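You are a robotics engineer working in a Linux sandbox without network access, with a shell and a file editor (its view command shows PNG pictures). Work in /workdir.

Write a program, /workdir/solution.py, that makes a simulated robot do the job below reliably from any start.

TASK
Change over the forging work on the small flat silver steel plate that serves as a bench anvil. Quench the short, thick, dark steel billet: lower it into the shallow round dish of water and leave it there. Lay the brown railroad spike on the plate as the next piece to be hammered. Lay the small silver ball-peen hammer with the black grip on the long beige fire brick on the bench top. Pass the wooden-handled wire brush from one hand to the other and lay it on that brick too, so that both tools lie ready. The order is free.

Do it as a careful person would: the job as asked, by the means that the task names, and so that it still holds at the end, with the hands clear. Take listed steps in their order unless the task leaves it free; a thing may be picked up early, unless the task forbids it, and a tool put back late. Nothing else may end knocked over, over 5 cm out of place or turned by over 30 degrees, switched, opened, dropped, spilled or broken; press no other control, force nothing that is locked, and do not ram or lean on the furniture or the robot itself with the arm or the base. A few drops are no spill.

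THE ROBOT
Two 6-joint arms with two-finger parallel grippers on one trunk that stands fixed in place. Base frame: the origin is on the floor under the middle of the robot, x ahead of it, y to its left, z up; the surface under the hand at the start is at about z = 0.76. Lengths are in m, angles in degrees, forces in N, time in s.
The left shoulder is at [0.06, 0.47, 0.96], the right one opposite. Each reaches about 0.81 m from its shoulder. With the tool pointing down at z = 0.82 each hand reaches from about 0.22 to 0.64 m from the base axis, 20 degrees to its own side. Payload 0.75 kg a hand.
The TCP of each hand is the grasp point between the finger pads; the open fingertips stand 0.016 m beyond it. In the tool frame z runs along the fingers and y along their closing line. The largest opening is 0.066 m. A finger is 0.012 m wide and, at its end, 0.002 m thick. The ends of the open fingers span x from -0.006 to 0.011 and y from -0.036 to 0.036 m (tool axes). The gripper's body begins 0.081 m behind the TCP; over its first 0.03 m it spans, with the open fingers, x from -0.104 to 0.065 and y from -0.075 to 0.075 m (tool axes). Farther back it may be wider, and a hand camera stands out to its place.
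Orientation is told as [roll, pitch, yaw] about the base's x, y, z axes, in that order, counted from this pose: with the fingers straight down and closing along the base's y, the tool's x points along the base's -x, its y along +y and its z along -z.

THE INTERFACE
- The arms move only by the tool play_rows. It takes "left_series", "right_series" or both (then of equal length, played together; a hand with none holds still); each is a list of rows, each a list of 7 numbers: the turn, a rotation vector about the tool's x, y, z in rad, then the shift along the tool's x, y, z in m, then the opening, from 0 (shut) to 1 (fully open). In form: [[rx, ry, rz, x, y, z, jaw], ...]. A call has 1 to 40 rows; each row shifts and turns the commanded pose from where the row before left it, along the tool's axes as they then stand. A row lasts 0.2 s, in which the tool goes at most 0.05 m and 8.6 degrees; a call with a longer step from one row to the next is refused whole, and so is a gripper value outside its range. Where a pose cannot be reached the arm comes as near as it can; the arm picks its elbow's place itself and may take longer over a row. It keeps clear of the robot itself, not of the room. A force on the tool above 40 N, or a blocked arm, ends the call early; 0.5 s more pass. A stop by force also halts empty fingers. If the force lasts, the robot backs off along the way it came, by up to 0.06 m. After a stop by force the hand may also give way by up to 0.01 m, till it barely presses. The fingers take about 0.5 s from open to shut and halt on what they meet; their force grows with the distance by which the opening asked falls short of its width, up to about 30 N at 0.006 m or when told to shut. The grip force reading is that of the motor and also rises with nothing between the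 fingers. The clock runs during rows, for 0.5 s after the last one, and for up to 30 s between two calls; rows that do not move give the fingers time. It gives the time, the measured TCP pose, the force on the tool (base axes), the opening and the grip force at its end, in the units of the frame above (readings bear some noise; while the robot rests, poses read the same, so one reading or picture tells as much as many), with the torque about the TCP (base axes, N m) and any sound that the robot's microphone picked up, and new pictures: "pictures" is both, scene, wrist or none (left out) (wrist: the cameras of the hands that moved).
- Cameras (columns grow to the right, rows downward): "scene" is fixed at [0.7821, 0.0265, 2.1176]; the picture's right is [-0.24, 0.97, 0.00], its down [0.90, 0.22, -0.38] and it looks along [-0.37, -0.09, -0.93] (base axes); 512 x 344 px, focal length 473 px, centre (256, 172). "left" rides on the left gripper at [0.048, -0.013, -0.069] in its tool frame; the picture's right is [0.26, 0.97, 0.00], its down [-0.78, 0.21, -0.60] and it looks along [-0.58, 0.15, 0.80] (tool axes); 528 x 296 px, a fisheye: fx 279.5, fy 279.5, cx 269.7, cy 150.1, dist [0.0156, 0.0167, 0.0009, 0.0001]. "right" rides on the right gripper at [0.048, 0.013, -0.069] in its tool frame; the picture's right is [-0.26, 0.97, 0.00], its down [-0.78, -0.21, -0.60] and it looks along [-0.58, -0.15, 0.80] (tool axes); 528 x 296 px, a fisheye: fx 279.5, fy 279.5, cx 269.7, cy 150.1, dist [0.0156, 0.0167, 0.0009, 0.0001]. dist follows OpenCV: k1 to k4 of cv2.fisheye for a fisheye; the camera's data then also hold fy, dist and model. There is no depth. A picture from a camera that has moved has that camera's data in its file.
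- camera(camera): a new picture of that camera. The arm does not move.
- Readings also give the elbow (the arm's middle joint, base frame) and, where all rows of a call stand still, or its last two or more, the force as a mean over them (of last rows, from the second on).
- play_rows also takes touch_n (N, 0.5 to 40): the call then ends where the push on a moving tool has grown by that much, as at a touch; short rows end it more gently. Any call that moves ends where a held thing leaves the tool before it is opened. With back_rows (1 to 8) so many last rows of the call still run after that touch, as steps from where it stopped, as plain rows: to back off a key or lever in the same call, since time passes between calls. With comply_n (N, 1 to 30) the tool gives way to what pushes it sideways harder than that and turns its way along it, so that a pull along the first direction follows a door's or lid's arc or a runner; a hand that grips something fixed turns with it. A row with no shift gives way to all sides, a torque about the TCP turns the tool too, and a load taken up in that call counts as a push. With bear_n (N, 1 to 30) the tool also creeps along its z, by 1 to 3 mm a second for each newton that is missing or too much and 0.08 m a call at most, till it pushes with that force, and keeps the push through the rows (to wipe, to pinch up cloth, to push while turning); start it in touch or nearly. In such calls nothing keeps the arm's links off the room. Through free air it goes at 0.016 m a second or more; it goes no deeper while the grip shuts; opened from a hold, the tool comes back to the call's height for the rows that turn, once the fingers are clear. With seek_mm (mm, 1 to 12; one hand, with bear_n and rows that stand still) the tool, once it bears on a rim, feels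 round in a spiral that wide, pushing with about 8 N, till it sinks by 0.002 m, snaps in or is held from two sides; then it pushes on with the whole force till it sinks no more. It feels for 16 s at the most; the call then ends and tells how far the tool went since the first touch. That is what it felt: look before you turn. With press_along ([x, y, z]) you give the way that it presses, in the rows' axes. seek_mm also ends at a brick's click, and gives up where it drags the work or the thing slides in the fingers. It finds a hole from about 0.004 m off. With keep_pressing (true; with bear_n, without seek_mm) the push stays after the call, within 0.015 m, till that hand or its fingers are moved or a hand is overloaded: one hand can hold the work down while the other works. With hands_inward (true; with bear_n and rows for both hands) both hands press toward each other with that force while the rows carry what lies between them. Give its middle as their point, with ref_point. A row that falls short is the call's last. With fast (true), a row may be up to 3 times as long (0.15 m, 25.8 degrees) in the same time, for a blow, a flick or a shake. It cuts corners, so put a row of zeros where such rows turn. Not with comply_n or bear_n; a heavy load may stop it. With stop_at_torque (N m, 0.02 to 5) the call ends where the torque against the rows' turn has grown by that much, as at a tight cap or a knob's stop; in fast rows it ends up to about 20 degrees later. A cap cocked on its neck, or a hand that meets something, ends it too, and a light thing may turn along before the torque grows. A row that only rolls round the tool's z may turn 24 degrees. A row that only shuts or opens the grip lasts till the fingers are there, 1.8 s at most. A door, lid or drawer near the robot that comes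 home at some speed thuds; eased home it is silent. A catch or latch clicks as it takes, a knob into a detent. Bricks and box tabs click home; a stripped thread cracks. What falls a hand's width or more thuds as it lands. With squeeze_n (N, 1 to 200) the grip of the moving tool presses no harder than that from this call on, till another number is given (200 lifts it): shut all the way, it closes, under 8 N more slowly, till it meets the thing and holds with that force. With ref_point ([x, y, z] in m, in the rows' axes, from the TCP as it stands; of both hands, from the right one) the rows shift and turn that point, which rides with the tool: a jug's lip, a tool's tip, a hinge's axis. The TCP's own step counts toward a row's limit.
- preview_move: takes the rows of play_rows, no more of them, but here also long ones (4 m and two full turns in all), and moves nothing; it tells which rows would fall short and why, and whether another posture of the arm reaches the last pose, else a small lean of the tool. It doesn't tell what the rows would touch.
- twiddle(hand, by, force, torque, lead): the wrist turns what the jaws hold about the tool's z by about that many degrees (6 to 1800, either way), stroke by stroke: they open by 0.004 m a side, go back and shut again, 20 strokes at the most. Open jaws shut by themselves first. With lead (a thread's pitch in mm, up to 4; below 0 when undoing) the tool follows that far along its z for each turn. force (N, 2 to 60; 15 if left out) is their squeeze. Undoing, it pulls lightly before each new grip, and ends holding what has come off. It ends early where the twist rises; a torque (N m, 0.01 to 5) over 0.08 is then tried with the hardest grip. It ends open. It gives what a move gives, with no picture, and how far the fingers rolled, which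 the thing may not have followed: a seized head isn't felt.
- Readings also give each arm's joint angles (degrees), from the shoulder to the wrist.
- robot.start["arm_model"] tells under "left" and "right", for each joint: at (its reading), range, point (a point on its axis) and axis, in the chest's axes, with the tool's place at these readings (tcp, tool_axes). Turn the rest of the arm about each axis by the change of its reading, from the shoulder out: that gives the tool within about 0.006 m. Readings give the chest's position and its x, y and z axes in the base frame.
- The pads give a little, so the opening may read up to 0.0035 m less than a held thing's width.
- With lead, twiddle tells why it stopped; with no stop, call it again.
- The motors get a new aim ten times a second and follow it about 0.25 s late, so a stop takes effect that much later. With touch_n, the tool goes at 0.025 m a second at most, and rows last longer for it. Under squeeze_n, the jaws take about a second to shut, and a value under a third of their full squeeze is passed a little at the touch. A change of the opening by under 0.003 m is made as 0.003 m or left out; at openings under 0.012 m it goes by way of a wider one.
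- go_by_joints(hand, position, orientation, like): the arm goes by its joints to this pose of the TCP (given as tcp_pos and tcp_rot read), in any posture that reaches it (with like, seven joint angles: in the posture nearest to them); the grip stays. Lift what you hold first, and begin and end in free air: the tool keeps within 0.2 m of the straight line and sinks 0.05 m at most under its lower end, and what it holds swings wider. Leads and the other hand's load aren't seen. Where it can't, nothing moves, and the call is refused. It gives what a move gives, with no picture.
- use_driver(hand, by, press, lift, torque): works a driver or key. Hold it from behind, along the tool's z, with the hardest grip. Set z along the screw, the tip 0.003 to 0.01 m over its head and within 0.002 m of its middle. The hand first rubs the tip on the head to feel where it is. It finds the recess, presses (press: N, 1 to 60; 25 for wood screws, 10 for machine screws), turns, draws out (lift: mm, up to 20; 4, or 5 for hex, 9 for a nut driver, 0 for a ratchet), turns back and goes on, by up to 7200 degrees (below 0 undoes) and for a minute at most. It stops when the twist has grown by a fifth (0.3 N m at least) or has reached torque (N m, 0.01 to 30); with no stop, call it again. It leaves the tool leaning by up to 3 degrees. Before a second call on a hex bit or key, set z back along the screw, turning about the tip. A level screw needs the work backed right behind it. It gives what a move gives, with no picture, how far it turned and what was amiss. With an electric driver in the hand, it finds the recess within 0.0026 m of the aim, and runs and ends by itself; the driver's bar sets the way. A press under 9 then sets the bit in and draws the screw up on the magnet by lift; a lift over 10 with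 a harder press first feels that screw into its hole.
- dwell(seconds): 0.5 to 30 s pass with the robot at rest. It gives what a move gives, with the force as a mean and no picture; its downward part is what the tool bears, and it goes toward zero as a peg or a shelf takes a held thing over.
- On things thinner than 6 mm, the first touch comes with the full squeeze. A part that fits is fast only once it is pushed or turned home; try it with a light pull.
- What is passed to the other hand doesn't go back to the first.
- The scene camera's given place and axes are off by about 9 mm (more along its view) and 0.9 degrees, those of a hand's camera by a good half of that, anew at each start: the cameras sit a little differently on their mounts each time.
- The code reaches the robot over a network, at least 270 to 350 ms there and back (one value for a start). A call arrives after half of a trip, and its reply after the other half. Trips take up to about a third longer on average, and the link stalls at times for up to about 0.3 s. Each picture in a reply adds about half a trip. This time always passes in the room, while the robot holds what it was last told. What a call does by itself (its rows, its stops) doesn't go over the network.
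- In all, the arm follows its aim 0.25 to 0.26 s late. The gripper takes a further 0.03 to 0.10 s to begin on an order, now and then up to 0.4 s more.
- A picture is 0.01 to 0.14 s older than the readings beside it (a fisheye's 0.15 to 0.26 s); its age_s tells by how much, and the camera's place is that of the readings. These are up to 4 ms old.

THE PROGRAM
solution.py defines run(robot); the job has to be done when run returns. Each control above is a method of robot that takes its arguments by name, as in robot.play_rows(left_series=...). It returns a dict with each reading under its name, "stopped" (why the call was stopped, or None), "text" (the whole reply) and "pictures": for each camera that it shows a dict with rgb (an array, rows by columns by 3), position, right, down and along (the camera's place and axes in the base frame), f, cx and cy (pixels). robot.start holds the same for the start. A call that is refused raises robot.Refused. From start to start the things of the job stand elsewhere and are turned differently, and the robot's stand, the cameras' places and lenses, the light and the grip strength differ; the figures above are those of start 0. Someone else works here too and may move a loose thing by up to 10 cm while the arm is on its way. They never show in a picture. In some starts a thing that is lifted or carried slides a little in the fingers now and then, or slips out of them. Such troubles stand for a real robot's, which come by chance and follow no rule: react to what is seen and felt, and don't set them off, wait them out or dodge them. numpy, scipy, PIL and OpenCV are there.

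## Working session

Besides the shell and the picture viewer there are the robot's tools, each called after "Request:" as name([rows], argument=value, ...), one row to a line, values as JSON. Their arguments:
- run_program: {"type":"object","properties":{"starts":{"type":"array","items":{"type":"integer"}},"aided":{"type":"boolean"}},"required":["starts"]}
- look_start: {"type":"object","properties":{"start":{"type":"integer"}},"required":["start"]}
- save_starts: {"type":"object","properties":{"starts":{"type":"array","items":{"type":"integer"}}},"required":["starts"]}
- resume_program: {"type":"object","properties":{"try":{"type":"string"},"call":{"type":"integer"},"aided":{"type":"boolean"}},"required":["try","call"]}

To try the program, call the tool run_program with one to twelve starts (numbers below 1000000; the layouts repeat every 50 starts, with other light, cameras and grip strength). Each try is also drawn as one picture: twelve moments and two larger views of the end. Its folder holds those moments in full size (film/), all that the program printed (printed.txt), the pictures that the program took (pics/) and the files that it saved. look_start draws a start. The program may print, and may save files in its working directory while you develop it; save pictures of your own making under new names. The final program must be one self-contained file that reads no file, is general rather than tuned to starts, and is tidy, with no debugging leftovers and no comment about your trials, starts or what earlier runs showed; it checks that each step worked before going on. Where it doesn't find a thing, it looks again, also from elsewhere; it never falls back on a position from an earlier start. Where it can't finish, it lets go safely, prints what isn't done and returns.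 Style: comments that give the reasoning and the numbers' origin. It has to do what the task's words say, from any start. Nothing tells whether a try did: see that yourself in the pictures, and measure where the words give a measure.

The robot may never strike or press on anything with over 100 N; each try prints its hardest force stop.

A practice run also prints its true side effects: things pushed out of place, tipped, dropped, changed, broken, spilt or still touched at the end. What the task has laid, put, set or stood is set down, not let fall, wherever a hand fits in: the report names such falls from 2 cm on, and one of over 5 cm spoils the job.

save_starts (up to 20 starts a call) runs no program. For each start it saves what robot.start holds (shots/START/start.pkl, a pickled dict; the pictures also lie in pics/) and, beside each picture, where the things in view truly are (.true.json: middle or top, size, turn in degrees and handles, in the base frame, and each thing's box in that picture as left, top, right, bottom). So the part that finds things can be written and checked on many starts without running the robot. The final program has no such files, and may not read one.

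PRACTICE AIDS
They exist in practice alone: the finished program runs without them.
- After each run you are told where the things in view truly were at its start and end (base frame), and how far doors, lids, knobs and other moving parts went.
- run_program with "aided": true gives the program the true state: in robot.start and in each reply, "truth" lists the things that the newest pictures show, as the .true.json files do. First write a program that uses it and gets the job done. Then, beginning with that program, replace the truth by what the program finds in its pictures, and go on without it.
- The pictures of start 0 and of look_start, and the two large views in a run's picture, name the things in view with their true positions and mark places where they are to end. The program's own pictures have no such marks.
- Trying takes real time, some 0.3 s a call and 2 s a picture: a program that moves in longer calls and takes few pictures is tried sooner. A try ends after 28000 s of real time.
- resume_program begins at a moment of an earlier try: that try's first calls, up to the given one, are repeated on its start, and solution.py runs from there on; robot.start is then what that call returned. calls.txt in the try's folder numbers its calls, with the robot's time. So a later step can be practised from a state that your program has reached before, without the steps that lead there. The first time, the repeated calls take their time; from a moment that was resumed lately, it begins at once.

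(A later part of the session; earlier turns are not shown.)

```bash
cd /workdir/dev && wc -l parts/*.py && cat parts/p1_geometry.py parts/p2_shapes.py
```

```text
  183 parts/p1_geometry.py
  140 parts/p2_shapes.py
  138 parts/p3_view.py
  251 parts/p4_align.py
  137 parts/p5_arm.py
  181 parts/p6_cell.py
  240 parts/p7_plan.py
  307 parts/p8_job.py
 1577 total
from collections import namedtuple
from contextlib import suppress
from copy import copy
from itertools import product

import cv2
import numpy as np
from scipy.spatial.transform import Rotation

HANDS = ("left", "right")
BENCH_Z = 0.76      # bench top, from the robot's description
FULL_OPEN = 0.066   # largest opening of the jaws
MM, DEG = 1e-3, np.pi / 180
UP = np.array([0.0, 0.0, 1.0])


class Trouble(Exception):
    """A step didn't work; the job looks at the bench again and goes on from what it finds."""


# ------------------------------------------------------------------ geometry
#
# A pose is (x, y, z, yaw, pitch, roll) in m and rad. A thing's x axis runs from its tail to its
# head, and its origin lies on whatever it rests on. A hand's origin is its TCP, its z axis runs up
# the fingers and its x axis is the way its camera faces; pitch swings the fingers that way.

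TOOL = np.array([-1, 1, -1])  # the robot's tool axes are a hand's axes with these signs


def turn(rotvec):
    return Rotation.from_rotvec(rotvec).as_matrix()


def turn_between(a, b):
    """Rotation vector, in base axes, that takes the axes a to the axes b."""
    return Rotation.from_matrix(b @ a.T).as_rotvec()


def wrap(angle, period=2 * np.pi):
    return (angle + period / 2) % period - period / 2


def axes_of(pose):
    return Rotation.from_euler("ZYX", pose[..., 3:] * [1, -1, 1]).as_matrix()


def pose_of(position, axes):
    return np.r_[position, Rotation.from_matrix(axes).as_euler("ZYX") * [1, -1, 1]]


def pose_at(x=0, y=0, z=0, yaw=0, pitch=0, roll=0):
    return np.array([x, y, z, yaw, pitch, roll], float)


def to_base(pose, points):
    return points @ axes_of(pose).T + pose[:3]


def to_local(pose, points):
    return (points - pose[:3]) @ axes_of(pose)


def compose(pose, local):
    """The pose that is `local` as seen from `pose`."""
    return pose_of(to_base(pose, local[:3]), axes_of(pose) @ axes_of(local))


def relative(pose, other):
    """The pose `other` as seen from `pose`."""
    return pose_of(to_local(pose, other[:3]), axes_of(pose).T @ axes_of(other))


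def read_pose(reply, hand):
    """TCP and tool axes as the robot reads them."""
    axes = Rotation.from_euler("xyz", reply[hand + "_tcp_rot"], degrees=True).as_matrix()
    return np.array(reply[hand + "_tcp_pos"]), axes * TOOL


class Chain:
    """Kinematics of one arm, from the model that the robot gives of itself."""

    def __init__(self, start, hand):
        model = start["arm_model"][hand]
        origin = np.array(start["chest position"])
        self.hand = hand
        self.joints = [i for i, (low, high) in enumerate(model["range"]) if high > low]
        self.home = np.radians(model["at"])[self.joints]
        self.low, self.high = np.radians(model["range"])[self.joints].T
        self.points = np.array(model["point"])[self.joints] + origin
        self.axes = np.array(model["axis"])[self.joints]
        self.axes /= np.linalg.norm(self.axes, axis=1, keepdims=True)
        self.tcp = np.array(model["tcp"]) + origin
        self.tool = Rotation.from_matrix(np.array(model["tool_axes"]).T).as_matrix()
        self.shoulder, elbow, wrist = self.points[[1, 2, 4]]
        self.reach = np.linalg.norm(elbow - self.shoulder) + np.linalg.norm(wrist - elbow)
        self.hand_length = np.linalg.norm(self.tcp - wrist)

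    def read(self, reply):
        return np.radians(reply[self.hand + "_joint angles"])[self.joints]

    def forward(self, q):
        """TCP, tool axes, and a point on and the direction of each joint's axis."""
        rot, shift, points, axes = np.eye(3), np.zeros(3), [], []
        for step, point, axis in zip(turn(self.axes * (q - self.home)[:, None]), self.points, self.axes):
            points.append(rot @ point + shift)
            axes.append(rot @ axis)
            shift = shift + rot @ (point - step @ point)
            rot = rot @ step
        return rot @ self.tcp + shift, rot @ self.tool, np.array(points), np.array(axes)

    def link_balls(self, q):
        """The upper arm and the forearm as balls (x, y, z, radius)."""
        shoulder, elbow, wrist = self.forward(q)[2][[1, 2, 4]]
        points = np.vstack([np.linspace(shoulder, elbow, 10), np.linspace(elbow, wrist, 10)])
        return np.c_[points, np.full(len(points), 0.05)]

    def moment(self, q, load):
        """How hard the arm and a load (kg) weigh on the shoulder; the arm's own masses are estimates."""
        tcp, _, points, _ = self.forward(q)
        radii = np.linalg.norm((np.vstack([points[[2, 4]], tcp]) - self.shoulder)[:, :2], axis=1)
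        return 9.81 * radii @ (0.93, 0.87, 0.4 + load)

    def bearing(self, point):
        """Direction of a point from the shoulder."""
        return np.arctan2(point[1] - self.shoulder[1], point[0] - self.shoulder[0])

    def inverse(self, tcp, tool):
        """Joint angles of the usual, elbow-up posture for a pose; None if there are none."""
        wrist = tcp - self.hand_length * tool[:, 2]
        if np.linalg.norm(wrist - self.shoulder) > self.reach:
            return None
        # Waist and wrist roll are turned to about the right place, Newton's method does the rest.
        q = self.home.copy()
        swing = wrap(self.bearing(wrist) - self.bearing(self.points[4]))
        q[0] += swing * np.sign(self.axes[0, 2])
        q[5] += turn_between(turn(UP * swing) @ self.tool, tool)[2] * np.sign(self.axes[5, 2])
        for _ in range(20):
            at, axes, points, directions = self.forward(q)
            miss = np.r_[tcp - at, turn_between(axes, tool)]
            if np.linalg.norm(miss) < 1e-4:
                return wrap(q)
            slope = np.c_[np.cross(directions, at - points), directions].T
            step = np.linalg.lstsq(slope, miss, rcond=1e-3)[0]
            q = q + step * min(1, 0.5 / np.abs(step).max())
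        return None

    def path(self, start, end, step):
        """Hand poses from start to end, about `step` apart.

        The wrist swings round the shoulder, so all of the way is within reach if both ends are,
        and the hand turns the way round that keeps its roll joint off the stops.
        """
        def polar(pose):
            wrist = to_base(pose, UP * self.hand_length)
            bearing = self.bearing(wrist)
            radius = np.linalg.norm((wrist - self.shoulder)[:2])
            return np.array([bearing, radius, wrist[2], wrap(pose[3] - bearing), *pose[4:]])

        a, b = polar(start), polar(end)
        # A turn of 1 rad moves the far parts of the hand and its load by about 0.25 m.
        length = np.linalg.norm((b - a) * [max(a[1], b[1]), 1, 1, 0.25, 0.25, 0.25])
        poses = np.linspace(a, b, int(length / step) + 2)[1:]
        # Stop short of the stretched-out arm, where the joints would race.
        farthest = np.sqrt((0.975 * self.reach) ** 2 - (poses[:, 2] - self.shoulder[2]) ** 2)
        bearing, radius = poses[:, 0].copy(), np.minimum(poses[:, 1], farthest)
        poses[:, :2] = self.shoulder[:2] + radius[:, None] * np.c_[np.cos(bearing), np.sin(bearing)]
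        poses[:, 3] += bearing
        poses[:, :3] -= self.hand_length * axes_of(poses)[:, :, 2]
        return poses


# The hand as balls (x, y, z, radius in mm; one side, the other is its mirror image). A finger's y
# counts from its pad. The body: hand camera, finger rail, the block opposite the camera, wrist.
FINGER_BALLS = np.array([(-8, 1, -13, 2), (2, 1, -13, 2), (-8, 4, 0, 5), (3, 4, 0, 5), (-11, 9, 15, 7),
                         (8, 9, 15, 7), (-18, 14, 35, 10), (18, 14, 35, 10), (0, 12, 55, 20)]) * MM
BODY_BALLS = np.array([(-54, 13, 78, 13), (0, 15, 85, 33), (0, 50, 85, 33), (90, 5, 113, 33), (50, 0, 120, 20),
                       (0, 0, 140, 45), (0, 0, 190, 45)]) * MM


def hand_balls(pose, opening):
    half = np.vstack([FINGER_BALLS + [0, opening / 2, 0, 0], BODY_BALLS])
    balls = np.vstack([half, half * [1, -1, 1, 1]])
    return np.c_[to_base(pose, balls[:, :3]), balls[:, 3]]


# -------------------------------------------------------------------- things
#
# The things are the same from start to start; their outlines (mm) and colours were measured in
# close-ups. Colours are (lightness, red - blue, green - grey) in log units, relative to the bench.

LIGHT, WARM = 0, 1
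WOOD, RUST, CLAY = (0.1, 0.23, 0.02), (-0.07, 0.26, -0.035), (0.27, 0.16, 0.03)
STEEL, DARK_STEEL, RUBBER = (0.1, -0.04, 0.01), (-0.14, -0.09, -0.02), (-0.33, 0, 0)
BRIGHT, ENAMEL = (0.28, -0.03, 0), (-0.22, -0.04, 0)

# An outline runs counter-clockwise round a level face. It is looked for in the picture's
# `channel`; `sign` is 1 where the face stands out from its surroundings in that channel, and 0
# where that depends on the background and on how the shadows fall.
Outline = namedtuple("Outline", "points normals colour channel sign")


def outline(corners, z, colour, channel, sign, closed=True):
    """Points every 4 mm along a polygon at the height z, with their outward normals."""
    corners = np.array([(*corner, z) for corner in corners], float)
    points, normals = [], []
    for a, b in zip(corners, np.roll(corners, -1, axis=0) if closed else corners[1:]):
        length = np.linalg.norm(b - a)
        count = max(1, round(length / (4 if length > 40 else 2.5)))  # short edges fix the ends: more weight
        points += [a + (b - a) * (i + 0.5) / count for i in range(count)]
        normals += [np.cross(b - a, UP) / length] * count
    return Outline(np.array(points) * MM, np.array(normals), np.array(colour, np.float32), channel, sign)


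def box(length, width):
    return [(-length / 2, -width / 2), (length / 2, -width / 2), (length / 2, width / 2), (-length / 2, width / 2)]


def circle(radius):
    return [(radius * np.cos(a), radius * np.sin(a)) for a in np.arange(72) * 5 * DEG]


def mirrored(corners):
    return [(x, -y) for x, y in corners[::-1]]


def both_sides(half):
    """A polygon that is symmetric about its long axis, from its left half listed head to tail."""
    return mirrored(half) + half


SPIKE = [(-80, 0), (-56, -8), (68.5, -8), (68.5, -11.5), (80.5, -9.5), (79.5, 24.5), (68.5, 25.5), (68.5, 8), (-56, 8)]
BRUSH = both_sides([(133, 4), (128, 12), (119, 15.5), (10, 15.5), (-17, 10.5), (-121, 12.5), (-131, 10.5), (-136, 4)])
BRUSH_BELLY = [(4, 26), (5, 0), (125, 0), (126, 26)]
BRUSH_FLANK = [(-136, 9), (-131, 4.5), (128, 4.5), (133, 9), (133, 15), (128, 19.5), (-131, 19.5), (-136, 15)]
BRISTLES = [(4, 2), (4, -20), (125, -20), (125, 2)]
HAMMER_STEEL = [(-5, -7.5), (105, -8), (106, -16), (109, -20), (107, -27), (115, -33), (123, -27), (120, -19),
                (125, -11), (125, 10), (120, 27), (123, 32), (123, 59), (106, 59), (106, 32), (109, 27), (105, 10),
                (-5, 8.5)]
HAMMER_GRIP = [(-5, 13.5), (-120, 15.5), (-126, 11), (-126, -9), (-120, -13.5), (-5, -11.5)]


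class Shape:
    """One way a thing can lie; lengths are given in mm.

    period: the turn after which it looks the same; top: its height; mass: in kg, from its size;
    balance: x of its centre of mass; width: across where it is gripped; tips: how high above its
    foot the fingertips belong; belly: (x, height) along its underside.
    """

    def __init__(self, outlines, period, top, mass=0, balance=0, width=0, tips=0, belly=((0, 0),)):
        self.outlines, self.period, self.mass, self.belly = outlines, period * DEG, mass, np.transpose(belly) * MM
        self.top, self.balance, self.width, self.tips = np.array([top, balance, width, tips]) * MM
        self.points = np.vstack([o.points for o in outlines])
        self.normals = np.vstack([o.normals for o in outlines])
        self.radius = np.linalg.norm(self.points[:, :2], axis=1).max()

    def fits(self, opening):
        """Whether shut jaws read right for this thing: less where the pads give or it has rolled over."""
        return -8 * MM < opening - self.width < 4 * MM

    def outside(self, pose, points):
        """How far points are, seen from above, outside the thing at a pose; negative inside."""
        local = to_local(pose, points)[:, :2]
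        if not self.period:
            return np.linalg.norm(local, axis=1) - self.radius
        offsets = local[:, None] - self.points[:, :2]
        distances = np.linalg.norm(offsets, axis=-1)
        nearest, each = distances.argmin(1), np.arange(len(points))
        return distances[each, nearest] * np.sign((offsets[each, nearest] * self.normals[nearest, :2]).sum(1))

    def surface(self, pose, points):
        """Height of the thing over the bench at points seen from above; its outermost 2 mm don't count."""
        depth = -self.outside(pose, points)
        top = self.top if self.period else np.interp(depth, (5 * MM, 15 * MM), (self.top, FLOORS["dish"]))
        return np.where(depth > 2 * MM, pose[2] + top - BENCH_Z, 0)

    def centre(self, pose):
        """The point under the centre of mass."""
        return to_base(pose, np.array([self.balance, 0, 0]))

    def footprint(self, pose):
        """Points (as balls of no size) round the thing's underside."""
        points = to_base(pose, self.points[::3] * [1, 1, 0])
        return np.c_[points, np.zeros(len(points))]

    def body(self, pose):
        """Balls that cover the thing with 4 mm to spare."""
        inside = (self.points - 7 * MM * self.normals) * [1, 1, 0]
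        points = np.vstack([inside + UP * z for z in (7 * MM, self.top - 7 * MM)])
        return np.c_[to_base(pose, points), np.full(len(points), 11 * MM)]


def spike(corners):
    return Shape([outline(corners, 15, RUST, WARM, 1)], 360, 16, mass=0.31, balance=10, width=16, tips=1.5)


def hammer(steel, grip):
    outlines = [outline(steel, 14.5, STEEL, LIGHT, 0), outline(grip, 14, RUBBER, LIGHT, 0, closed=False)]
    return Shape(outlines, 360, 24, mass=0.35, balance=54, width=21, tips=1.5)


def toppled_brush(wood, bristles):
    outlines = [outline(wood, 25, WOOD, WARM, 1), outline(bristles, 22, DARK_STEEL, WARM, 0, closed=False)]
    return Shape(outlines, 360, 31, mass=0.1, balance=37, width=40, tips=6)


# For each thing its usual way of lying, then those in which it may land after a slip.
SHAPES = {
    "brick": [Shape([outline(box(228.5, 115), 63, CLAY, WARM, 1)], 180, 64)],
    # The dish alone is round and hollow; its outlines are the water's edge and the rim.
    "dish": [Shape([outline(circle(47.6), 11.5, BRIGHT, LIGHT, 1), outline(circle(67.7), 39, ENAMEL, LIGHT, 0)],
                   0, 41)],
    "plate": [Shape([outline(box(110, 70), 8, BRIGHT, LIGHT, 1)], 180, 8)],
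    "hammer": [hammer(HAMMER_STEEL, HAMMER_GRIP), hammer(mirrored(HAMMER_STEEL), mirrored(HAMMER_GRIP))],
    # Standing on its bristles, the brush is held by its wooden back, 26 to 40 mm up.
    "brush": [Shape([outline(BRUSH, 33, WOOD, WARM, 1)], 360, 40, mass=0.1, balance=37, width=30, tips=15,
                    belly=BRUSH_BELLY),
              toppled_brush(BRUSH_FLANK, BRISTLES), toppled_brush(mirrored(BRUSH_FLANK), mirrored(BRISTLES))],
    "spike": [spike(SPIKE), spike(mirrored(SPIKE))],
    "billet": [Shape([outline(box(90, 28), 22, DARK_STEEL, WARM, 0)], 180, 22, mass=0.435, width=28, tips=3)],
}
GOALS = {"hammer": "brick", "brush": "brick", "billet": "dish", "spike": "plate"}
FLOORS = {"bench": 0, "dish": 4 * MM, "plate": 8 * MM, "brick": 64 * MM}  # where a load comes to lie
```

```bash
cd /workdir/dev && cat parts/p7_plan.py
```

```text
# ------------------------------------------------------------------ planning
#
# Each choice (grip, place, viewpoint) is the cheapest of a list. A cost of 1 is about one mild drawback.

CARRY_ROOM = 22 * MM  # under whatever moves over the bench; a moving arm strays by 10 mm
# The grips (x in mm, facing and lean in degrees) for passing the brush. Leaning apart, two hands fit
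# within 45 mm of its centre of mass; from 60 mm on it pivots in a weak grip.
PASS_GRIPS = ((10, 0, 35), (10, 180, -26), (10, 180, -12), (80, 180, 46), (80, 180, 30), (80, 0, -26), (80, 0, -14))

# How an arm takes a thing, with `room` beside each open pad, and where the thing is to go.
Way = namedtuple("Way", "cost arm grip room place")
NO_WAY = Way(60, None, None, None, None)


def cost_of(option):
    return option[0]


def over(value, limit, unit):
    return (max(value - limit, 0) / unit) ** 2


def apart(balls, others):
    return (np.linalg.norm(balls[:, None, :3] - others[:, :3], axis=-1) - balls[:, 3:] - others[:, 3]).min()


def grip_pose(shape, x, facing, lean):
    """The hand's pose as seen from a thing. The fingertips' corners are 16 mm past the TCP, 11 mm beside it."""
    height = shape.tips + 16 * MM * np.cos(lean * DEG) + 11 * MM * abs(np.sin(lean * DEG))
    return pose_at(x * MM, 0, height, facing * DEG, lean * DEG)


class Planner:
    def __init__(self, cell):
        self.cell, self.map = cell, cell.map

    def obstacles(self, balls, skip=()):
        """For each known thing: how far the balls' centres are beside it and above it."""
        for name, (shape, pose) in self.cell.things().items():
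            if name not in skip and np.linalg.norm(balls[:, :2] - pose[:2], axis=1).min() < shape.radius + 0.07:
                yield name, shape.outside(pose, balls[:, :3]), to_local(pose, balls[:, :3])[:, 2] - shape.top

    def gap(self, balls, skip):
        """Least distance from the balls to the things, and to the robot's stand behind the bench."""
        gaps = [np.hypot(np.maximum(balls[:, 0] - 0.15, 0), np.maximum(balls[:, 2] - 0.84, 0)),
                np.where(balls[:, 3] > 12 * MM, balls[:, 2] - BENCH_Z, np.inf)]  # only fingers belong near the bench
        for name, beside, above in self.obstacles(balls, skip):
            if name == "dish":  # hollow: its wall slopes in by 15 mm on the way down
                beside = np.maximum(beside, -beside - 5 * MM + 0.4 * np.minimum(above, 0))
            within = np.minimum(np.maximum(beside, above), 0)
            gaps.append(np.hypot(np.maximum(beside, 0), np.maximum(above, 0)) + within)
        return (np.array(gaps) - balls[:, 3]).min()

    def crowding(self, balls, skip):
        gap = self.gap(balls, skip)
        return np.inf if gap < -2 * MM else over(-gap, -10 * MM, 5 * MM)

    def strain(self, arm, pose, load=0):
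        """Cost of the arm's posture with a load in kg.

        With the elbow bent under 55 degrees, friction can read as 40 N; a straight wrist can't turn every
        way; and from a moment of 12 N m on, the shoulder's motor no longer lifts the arm.
        """
        q = arm.solve(pose)
        if q is None or min(*(q - arm.chain.low), *(arm.chain.high - q)) < 10 * DEG or q[2] < 33 * DEG:
            return np.inf
        elbow, _, wrist, roll = np.abs(q[2:]) / DEG
        return (over(-elbow, -64, 11) + over(elbow, 145, 12) + over(-wrist, -20, 5) + over(roll, 110, 35)
                + over(arm.chain.moment(q, load), 10.9, 0.2))

    def hand_cost(self, arm, pose, opening, skip=()):
        cost = self.strain(arm, pose)
        if cost < np.inf:
            balls = hand_balls(pose, opening)
            between = apart(balls, self.map.arm_balls(self.cell.reply, self.cell.other(arm).hand))
            # Tall cans stand on the bench beyond the left shoulder.
            sideways = np.where(balls[:, 0] > 0.2, balls[:, 1] + balls[:, 3], 0).max()
            cost += self.crowding(balls, skip) + over(-between, -15 * MM, 8 * MM) + over(sideways, 0.49, 0.04)
        return cost

    def work_cost(self, arm, load, pose, effort, room=JAW_ROOM):
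        """Cost of holding a load at a pose and just above it; `effort` is the share of its weight that counts."""
        hand, holder = compose(pose, load.grip), self.cell.beneath(load.shape, pose)
        cost = self.strain(arm, hand + pose_at(z=0.06), effort * load.shape.mass)
        skip = [load.name] if holder == "dish" else [load.name, holder]
        return cost if cost == np.inf else cost + self.hand_cost(arm, hand, load.shape.width + 2 * room, skip)

    def safe_height(self, arm, target):
        """TCP height at which the hand and its load clear everything on their way to a pose."""
        height, skip, room = 0, [], CARRY_ROOM
        if arm.load:  # held off its centre of mass, it may droop
            skip, room = [arm.load.name], room + abs(arm.load.grip[0] - arm.load.shape.balance) / 2
        for pose in [arm.goal, *arm.chain.path(arm.goal, target, 0.02)]:
            balls = hand_balls(pose, arm.width())
            if arm.load:
                balls = np.vstack([balls, arm.load.shape.footprint(arm.load_pose(pose))])
            lowest = (balls[:, 2] - balls[:, 3]).min() - BENCH_Z
            for _, beside, above in self.obstacles(balls, skip):
                lowest = np.min(above - balls[:, 3], where=beside - balls[:, 3] < 20 * MM, initial=lowest)
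            height = max(height, pose[2] - lowest + room)
        return height

    def viewpoint(self, arm, point, yaw, distance):
        """A hand pose, facing about `yaw`, whose camera sees a point through the gap between the fingers."""
        sight = self.map.mounts[arm.hand][0] * TOOL + distance * np.array([np.sin(28 * DEG), 0, -np.cos(28 * DEG)])
        options = []
        for swing, lean in product((0, 20, -20, 45, -45, 80, -80), (0, -12, 12, 24, 36)):
            pose = pose_at(yaw=yaw + swing * DEG, pitch=lean * DEG)
            pose[:3] = point - to_base(pose, sight)
            options.append((self.hand_cost(arm, pose, FULL_OPEN) + (swing / 25) ** 2 + (lean / 25) ** 2, pose))
        cost, pose = min(options, key=cost_of)
        return pose if cost < 15 else None

    def stand_off(self, arm, point):
        """A pose over the bench at which the arm leaves the scene camera a view round a point."""
        camera, options = np.array(self.cell.robot.start["pictures"]["scene"]["position"]), []
        for x, y in product(np.arange(0.32, 0.55, 0.055), np.arange(-0.4, 0.41, 0.08)):
            pose = np.r_[x, y, arm.goal[2:]]
            pose[3] += arm.chain.bearing(pose) - arm.chain.bearing(arm.goal)
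            cost = self.strain(arm, pose, arm.load.shape.mass) + np.linalg.norm((pose - arm.goal)[:2]) / 0.1
            if cost < np.inf:
                balls = np.vstack([hand_balls(pose, arm.width()), arm.chain.link_balls(arm.solve(pose))])
                rays = balls[:, :3] - camera
                hidden = camera + rays * (point[2] - camera[2]) / rays[:, 2:]
                clear = (np.linalg.norm(hidden - point, axis=1) - balls[:, 3]).min()
                options.append((cost + over(-clear, -0.18, 0.03), pose))
        return min(options, key=cost_of, default=(0, arm.goal))[1]

    @staticmethod
    def grips(shape):
        """(cost, grip) across a thing at its centre of mass, since the pads hold only about 0.13 N m of twist."""
        return [((shift / 6) ** 2 + ((lean - 8) / 30) ** 2, grip_pose(shape, shape.balance / MM + shift, facing, lean))
                for shift, facing, lean in product((0, -7, 7), (0, 180), (-10, 0, 10, 20, 28, 35))]

    def goal_places(self, name, shape):
        """(cost, pose) for a thing on its goal. A slight tilt brings a far place within reach."""
        holder = GOALS[name]
        if holder == "dish":
            local = [((pitch / 8) ** 2, pose_at(yaw=yaw * DEG, pitch=pitch * DEG))
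                     for yaw, pitch in product(range(0, 360, 15), (0, -10, 10))]
        else:
            # Lengthwise, with the middle between the thing's centre and its centre of mass over the
            # holder's. The hammer keeps to one side with its face outward, which leaves the brush a lane.
            lanes = {"spike": [(0, 0), (3, 10), (3, -10)],
                     "hammer": [(0, 23 * np.sign(shape.points[:, 1].mean())), (9, 0)],
                     "brush": [(0.5, 31), (0.5, -31), (0, 22), (0, -22), (0, 0), (3, 37), (3, -37)]}[name]
            local = []
            for (cost, lane), ends, skew, roll in product(lanes, (0, 180), (0, -7, 7, -14, 14), (0, -6, 6, -12, 12)):
                pose = pose_at(y=lane * MM * np.cos(ends * DEG), yaw=(ends + skew) * DEG, roll=roll * DEG)
                pose = compose(pose, pose_at(x=-0.55 * shape.balance))
                local.append((cost + (skew / 7) ** 2 + (roll / 6) ** 2, pose))
        places = []
        for cost, pose in local:
            pose = compose(self.map[holder] * [1, 1, 0, 1, 0, 0], pose)
            pose[2] += BENCH_Z + FLOORS[holder] - shape.footprint(pose)[:, 2].min()
            places.append((cost + self.crowding(shape.footprint(pose), (name, holder)), pose))
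        return places

    def free_places(self, name, shape, near, arm):
        """(cost, pose) on the bare bench in front of the tools at its back: near a point, in an arm's easy reach."""
        places = []
        for x, y, yaw in product(np.arange(0.28, 0.58, 0.04), np.arange(-0.4, 0.41, 0.04), range(0, 360, 30)):
            pose = pose_at(x, y, BENCH_Z, yaw * DEG)
            feet = shape.footprint(pose)
            inside = (np.abs(feet[:, :2] - (0.44, 0)) < (0.2, 0.44)).all()
            if inside and self.cell.beneath(shape, pose) == "bench" and self.gap(feet, [name]) > 25 * MM:
                distance, reach = np.linalg.norm(pose[:2] - [near[:2], arm.chain.shoulder[:2]], axis=1)
                places.append((distance / 0.1 + over(reach, 0.5, 0.04), pose))
        return places

    def best_place(self, arm, load, start, places, bound=np.inf):
        """(cost, pose) of the best of the places for a load that is now at `start`; long turns cost."""
        best = (bound, None)
        first = compose(start, load.grip)
        for cost, pose in sorted(places, key=cost_of):
            if cost >= best[0]:
                break
            hand = compose(pose, load.grip)
            swing = wrap(hand[3] - arm.chain.bearing(hand)) - wrap(first[3] - arm.chain.bearing(first))
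            cost += (swing / (130 * DEG)) ** 2
            if cost < best[0]:
                cost += self.work_cost(arm, load, pose, 0.7)  # on the way down, friction helps to bear it
            if cost < best[0]:
                best = (cost, pose)
        return best

    def picks(self, name, start, arms, grips):
        """Ways to take a thing that lies at `start`, cheapest first."""
        picks = []
        for arm, (cost, grip) in product(arms, grips):
            load = Load(name, self.map.shapes[name], grip)
            picks.append(min((Way(cost + extra + self.work_cost(arm, load, start, 1, room), arm, grip, room, None)
                              for room, extra in ((JAW_ROOM, 0), (5 * MM, 1.5))), key=cost_of))
        return sorted(picks, key=cost_of)

    def best_pick(self, name, start, arms, places):
        """The best way to take a thing to one of the places with one hand."""
        shape, best = self.map.shapes[name], NO_WAY
        for pick in self.picks(name, start, arms, self.grips(shape)):
            cost, place = self.best_place(pick.arm, Load(name, shape, pick.grip), start, places, best.cost - pick.cost)
            if place is not None:
                best = pick._replace(cost=pick.cost + cost, place=place)
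        return best

    def passing_places(self, load):
        """(cost, pose) of the brush between the arms, the held end to the left, low over the bench."""
        places, yaw = [], 90 * np.sign(load.grip[0] - load.shape.balance)
        for x, y, skew in product((0.3, 0.33, 0.36, 0.39), (-0.09, -0.03, 0.03), (0, -15, 15)):
            pose = compose(pose_at(x, y, BENCH_Z, (yaw + skew) * DEG), pose_at(x=-load.shape.balance))
            lift = max([0] + [-np.min(above, where=beside < 20 * MM, initial=0)
                              for _, beside, above in self.obstacles(load.shape.footprint(pose), [load.name])])
            pose[2] += lift + 30 * MM
            places.append((lift / 0.02 + (skew / 15) ** 2 + over(-x, -0.36, 0.04) + ((y + 0.03) / 0.08) ** 2, pose))
        return places

    def best_handover(self, giver, load, start, bound=NO_WAY.cost):
        """Where and how the other hand best takes over a load, so that it can go on to the goal with it."""
        taker, best, opening = self.cell.other(giver), NO_WAY._replace(cost=bound), load.shape.width + 3 * JAW_ROOM
        spots, goals = self.passing_places(load), self.goal_places(load.name, load.shape)
        for grip in (grip_pose(load.shape, *grip) for grip in PASS_GRIPS):
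            if apart(hand_balls(load.grip, opening), hand_balls(grip, opening)) > 7 * MM:
                places = [(cost + self.strain(taker, compose(pose, grip)), pose) for cost, pose in spots]
                there, place = self.best_place(giver, load, start, places, best.cost)
                if place is not None:
                    onward, goal = self.best_place(taker, load._replace(grip=grip), place, goals, best.cost - there)
                    if goal is not None:
                        best = Way(there + onward, taker, grip, 1.5 * JAW_ROOM, place)
        return best

    def best_pass(self, name, start, giver):
        """The best way to take a thing so that it can be passed on."""
        shape, best = self.map.shapes[name], NO_WAY
        for pick in self.picks(name, start, [giver], [(0, grip_pose(shape, *grip)) for grip in PASS_GRIPS]):
            if pick.cost < best.cost:
                onward = self.best_handover(giver, Load(name, shape, pick.grip), start, best.cost - pick.cost)
                if onward.arm:
                    best = pick._replace(cost=pick.cost + onward.cost, place=onward.place)
        return best
```

```bash
cd /workdir/dev && cat parts/p8_job.py
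```

```text
# ----------------------------------------------------------------------- job

DETOUR = 6  # cost of first moving a thing to where it is easier to take
TRIES = 7   # for each thing


class Job:
    def __init__(self, robot):
        self.cell = Cell(robot)
        self.map, self.plan = self.cell.map, Planner(self.cell)
        self.left, self.right = self.cell.arms
        self.calibrated = set()
        self.laid = set()     # things that were set down on their goals and not touched since
        self.relayed = set()  # things that were set down within easier reach and not lost since
        self.passed = False   # whether the brush has gone from the left hand to the right

    # ---- moving

    def travel(self, arm, target, opening=None, descend=True):
        """Up if need be, across clear of everything while the jaws get ready, and down to a pose."""
        height = self.plan.safe_height(arm, target)
        if height > arm.pose()[2] + 3 * MM:
            arm.move(arm.goal + pose_at(z=max(height - arm.goal[2], 0)), GENTLE if arm.load else STEADY)
            arm.settle(8 * MM)
        arm.opening = opening or arm.opening
        arm.move(target + pose_at(z=max(height - target[2], 0)), STEADY if arm.load else BRISK)
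        if descend and height > target[2]:
            arm.move(target, GENTLE)

    def park(self, arm):
        if np.linalg.norm((arm.goal - arm.rest_pose)[:3]) > 0.02:
            self.travel(arm, arm.rest_pose, FULL_OPEN)

    # ---- looking

    def look_from(self, arm, point, yaw, distance):
        """The hand camera's picture of a point, as a list; empty if the arm can't get a view of it."""
        self.park(self.cell.other(arm))
        pose = self.plan.viewpoint(arm, point, yaw, distance)
        if pose is None:
            return []
        self.travel(arm, pose, FULL_OPEN)
        return self.cell.views(arm.hand)

    def calibrate(self, arm):
        """Three views of the things from different sides give the arm's joint offsets."""
        if arm not in self.calibrated and self.map.shapes:
            spots = np.array([self.map[name][:3] for name in self.map.shapes])
            own = spots[np.argsort(np.linalg.norm(spots - arm.chain.shoulder, axis=1))[:4]]
            point = (own.mean(0) + spots.mean(0)) / 2
            for swing in (-45, 0, 45):
                self.cell.refine(self.look_from(arm, point, arm.chain.bearing(point) + swing * DEG, 0.34))
            self.calibrated.add(arm)

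    def look_for(self, name, spot):
        """Look for a thing round a spot with the nearer hand's camera; tells whether it was found."""
        arm, point = self.left if spot[1] > 0 else self.right, np.r_[spot[:2], BENCH_Z]
        self.calibrate(arm)
        views = self.look_from(arm, point, arm.chain.bearing(point), 0.3)
        found = bool(views) and self.cell.search(name, views, point[:2] + square(SHIFT))
        self.cell.refine(views)
        return found

    def survey(self):
        """With the hands out of the way, find everything; what is missing is looked for from close by."""
        self.cell.take_stock(self.cell.views("scene"))
        for name in sorted(self.cell.expected - set(self.map.shapes)):
            if not self.look_for(name, self.map[name]):
                self.cell.expected.remove(name)

    def find(self, name):
        """Comb the bench for a thing that the survey hasn't shown."""
        spots = [(x, y) for y in (0.36, 0.12, -0.12, -0.36) for x in (0.33, 0.56)]
        if name not in self.map.shapes and not any(self.look_for(name, spot) for spot in spots):
            raise Trouble(f"the {name} isn't to be seen")

    # ---- taking

    def direct_way(self, name, pose):
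        """The best way to take a thing that lies at a pose on to its goal."""
        if name == "brush" and not self.passed:
            return self.plan.best_pass(name, pose, self.left)
        arms = [self.right] if name == "brush" else self.cell.arms
        return self.plan.best_pick(name, pose, arms, self.plan.goal_places(name, self.map.shapes[name]))

    def choose(self, name):
        """How to take a thing, and to which places on the bench if it isn't to go straight to its goal."""
        shape, pose, holder = self.map.shapes[name], self.map[name], GOALS[name]
        way = self.direct_way(name, pose)
        if way is NO_WAY or (way.cost > DETOUR and name not in self.relayed):
            arms = [self.right] if name == "brush" and self.passed else self.cell.arms
            worker = min(arms, key=lambda arm: np.linalg.norm(self.map[holder][:3] - arm.chain.shoulder))
            worker = self.left if name == "brush" and not self.passed else worker
            places = self.plan.free_places(name, shape, worker.chain.shoulder * [1, 0.6, 1] + [0.3, 0, 0], worker)
            relay = self.plan.best_pick(name, pose, arms, places)
            if relay is not NO_WAY:
                after = self.direct_way(name, relay.place)
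                if after is NO_WAY:  # the goal itself is the trouble: what lies on it has to be laid anew
                    self.laid -= {other for other in GOALS if GOALS[other] == holder}
                in_the_way = way is NO_WAY and self.cell.beneath(shape, pose) != "bench"
                if in_the_way or DETOUR + relay.cost + after.cost < way.cost:
                    return relay, places
        if way is NO_WAY:
            raise Trouble(f"no way was found to take the {name} to the {holder}")
        return way, None

    def approach(self, name, way, excused):
        """Bring the open fingers to just above a thing; gives the look that didn't show it in place, if any."""
        shape, pose, (_, arm, grip, room, _) = self.map.shapes[name], self.map[name], way
        middle = to_base(pose, np.array([grip[0] / 2, 0, shape.top]))
        views = self.look_from(arm, middle, pose[3] + grip[3], 0.14 + 0.85 * shape.radius)
        if views and not self.cell.still_there(name, views) and "whole" not in excused:
            return "whole"
        self.cell.refine(views)
        # Line up with the fingertips 5 mm over the thing; going on down, the arm's lag stays the same.
        above = compose(self.map[name], grip) + pose_at(z=shape.top - shape.tips + 5 * MM)
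        self.travel(arm, above, shape.width + 2 * room)
        arm.settle(2 * MM)
        if "last" not in excused and not self.cell.still_there(name, self.cell.views(arm.hand)):
            return "last"
        return None

    def pick(self, name):
        """Take a thing; gives the arm that holds it and the places that it was taken for.

        If it doesn't show where it is expected, it is sought anew. If it hasn't moved after all, that
        look was spoilt by the hand's shadow or by glare, and doesn't count the next time.
        """
        excused = set()
        for _ in range(5):
            way, places = self.choose(name)
            self.calibrate(way.arm)
            planned = self.map[name]
            amiss = self.approach(name, way, excused)
            if not amiss:
                self.grasp(way.arm, name, way.grip)
                return way.arm, places
            self.park(way.arm)
            self.survey()
            self.find(name)
            excused = excused | {amiss} if self.cell.has_stayed(name, planned) else set()
        raise Trouble(f"the {name} doesn't lie still")

    def grasp(self, arm, name, grip):
        shape, pose = self.map.shapes[name], self.map[name]
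        self.laid.discard(name)
        arm.engaged = True
        arm.move(compose(pose, grip), GENTLE / 2)
        if arm.settle(2 * MM) > 6 * MM:
            raise Trouble(f"the fingers don't get round the {name}")
        arm.set_jaws(0)
        if not shape.fits(arm.width()):
            raise Trouble(f"the fingers haven't closed on the {name}")
        # The pads have centred and squared the thing; the rest of the grip is as the hand got to it.
        reached = relative(pose, arm.pose())
        arm.load = Load(name, shape, pose_at(reached[0], 0, reached[2], grip[3], *reached[4:]))
        self.cell.forget(name)
        self.cell.expected.discard(name)
        self.relayed.discard(name)

    # ---- passing on and setting down

    def bring(self, arm, places):
        """Carry the load to above the best of the places; gives that place."""
        place = self.plan.best_place(arm, arm.load, arm.load_pose(), places)[1]
        if place is None:
            raise Trouble(f"there is no place for the {arm.load.name} within reach")
        self.travel(arm, compose(place, arm.load.grip) + pose_at(z=0.02), descend=False)
        return place

    def set_down(self, arm, place, floor, highest=0.018):
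        """Let go only once the load is felt to rest, and at about the height of that floor."""
        load, hand = arm.load, compose(place, arm.load.grip)
        arm.move(hand + pose_at(z=0.02), GENTLE)
        arm.settle(2.5 * MM)
        if not -0.012 < arm.land(hand[2]) < highest:
            raise Trouble(f"the {load.name} doesn't come to rest on the {floor}")
        pose = arm.load_pose()
        self.cell.note(load.name, load.shape, pose_at(*pose[:2], BENCH_Z + FLOORS[floor], pose[3]))
        arm.withdraw()

    def deliver(self, arm):
        """Lay the load on its goal, which may be moved while the hand is on its way."""
        name, shape, _ = arm.load
        holder, second_look = GOALS[name], False
        for _ in range(4):
            planned = self.map[holder]
            place = self.bring(arm, self.plan.goal_places(name, shape))
            views = self.cell.views(arm.hand, "scene")
            if self.cell.still_there(holder, views) or second_look:
                self.cell.refine(views)
                self.set_down(arm, compose(self.map[holder], relative(planned, place)), holder)
                self.laid.add(name)
                return
            self.travel(arm, self.plan.stand_off(arm, planned[:3]), descend=False)
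            self.cell.take_stock(self.cell.views("scene"))
            if holder not in self.map.shapes:
                break
            second_look = self.cell.has_stayed(holder, planned)
        raise Trouble(f"the {holder} isn't where it was")

    def hand_over(self, giver):
        """Pass the brush in the air: the giver lets go only once the taker's fingers are felt to hold it."""
        name, shape, held = giver.load
        _, taker, grip, room, place = self.plan.best_handover(giver, giver.load, giver.load_pose())
        if taker is None:
            raise Trouble(f"there is no place to pass the {name} at")
        self.travel(giver, compose(place, held))
        giver.settle(3 * MM)
        self.travel(taker, compose(compose(giver.load_pose(), grip), pose_at(z=0.11)))
        self.cell.check_load(giver, self.cell.views(taker.hand, "scene", show_load=True))
        taker.opening, taker.engaged = min(shape.width + 2 * room, FULL_OPEN), True
        for height, step in ((0.03, GENTLE), (0, GENTLE / 2)):
            taker.move(compose(giver.load_pose(), grip) + pose_at(z=height), step)
            taker.settle(2 * MM)
        taker.set_jaws(0)
        if not shape.fits(taker.width()):
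            raise Trouble("the second hand hasn't closed on the brush")
        reached = relative(giver.load_pose(), taker.pose())
        taker.load, giver.load = Load(name, shape, pose_at(reached[0], 0, reached[2], grip[3], *reached[4:])), None
        giver.set_jaws(shape.width + 2 * room)
        self.passed = True
        giver.move(compose(giver.goal, pose_at(z=0.09)), GENTLE)
        giver.engaged = False
        self.park(giver)

    def transfer(self, name):
        if name == "brush":
            self.calibrate(self.right)
        arm, places = self.pick(name)
        if places:
            self.set_down(arm, self.bring(arm, places), "bench")
            self.relayed.add(name)
        elif name == "brush" and not self.passed:
            self.hand_over(arm)
            self.deliver(self.right)
        else:
            self.deliver(arm)

    def clear_hands(self):
        """Empty hands rise, a load left over from trouble is set down on the bare bench, and both arms park."""
        for arm in sorted(self.cell.arms, key=lambda arm: bool(arm.load)):
            if arm.load:
                places = self.plan.free_places(arm.load.name, arm.load.shape, arm.pose(), arm)
                self.set_down(arm, self.bring(arm, places), "bench", highest=np.inf)
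            elif arm.engaged:
                arm.withdraw()
            self.park(arm)

    # ---- the whole

    def in_place(self, name):
        """Whether a thing was set down on its goal and is seen to lie well within it."""
        if name not in self.laid or name not in self.map.shapes:
            return False
        shape, pose = self.map.shapes[name], self.map[name]
        points = shape.footprint(pose)[:, :3] if name == "billet" else [pose[:3], shape.centre(pose)]
        return self.cell.depth_in(GOALS[name], points) > 6 * MM

    def next_step(self, tries):
        things = self.cell.things()
        plate_taken = "billet" in things and self.cell.beneath(*things["billet"]) == "plate"
        steps = [name for name in GOALS if not self.in_place(name) and tries[name] < TRIES
                 and not (name == "spike" and plate_taken)]
        # After two tries the others have their turn, in case one of them is in the way.
        return min(steps, key=lambda name: tries[name] // 2, default=None)

    def let_go(self):
        """At the very end: a load that has found no place is lowered where it is, and the hands go clear."""
        for arm in self.cell.arms:
            with suppress(Trouble, self.cell.robot.Refused):
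                if arm.load:
                    arm.land(arm.pose()[2] + BENCH_Z - arm.load_pose()[2])
            with suppress(Trouble, self.cell.robot.Refused):
                if arm.load or arm.engaged:
                    arm.withdraw()
                self.park(arm)

    def run(self):
        """Look, do the next open step, and look again, till all is seen in place or the tries are spent."""
        tries = dict.fromkeys(GOALS, 0)
        for _ in range(TRIES * len(GOALS) + 5):
            try:
                self.clear_hands()
                self.survey()
                name = self.next_step(tries)
                if name is None:
                    break
                tries[name] += 1
                self.find(GOALS[name])
                self.find(name)
                if name in self.laid:  # it seems amiss from afar: look closely before taking it up again
                    self.look_for(name, self.map[name])
                if not self.in_place(name):
                    self.transfer(name)
            except (Trouble, self.cell.robot.Refused) as trouble:
                print(f"Trouble: {trouble}.")
        self.let_go()
        for name in GOALS:
            if not self.in_place(name):
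                print(f"Not done: the {name} isn't seen to lie on the {GOALS[name]}.")


def run(robot):
    Job(robot).run()
```

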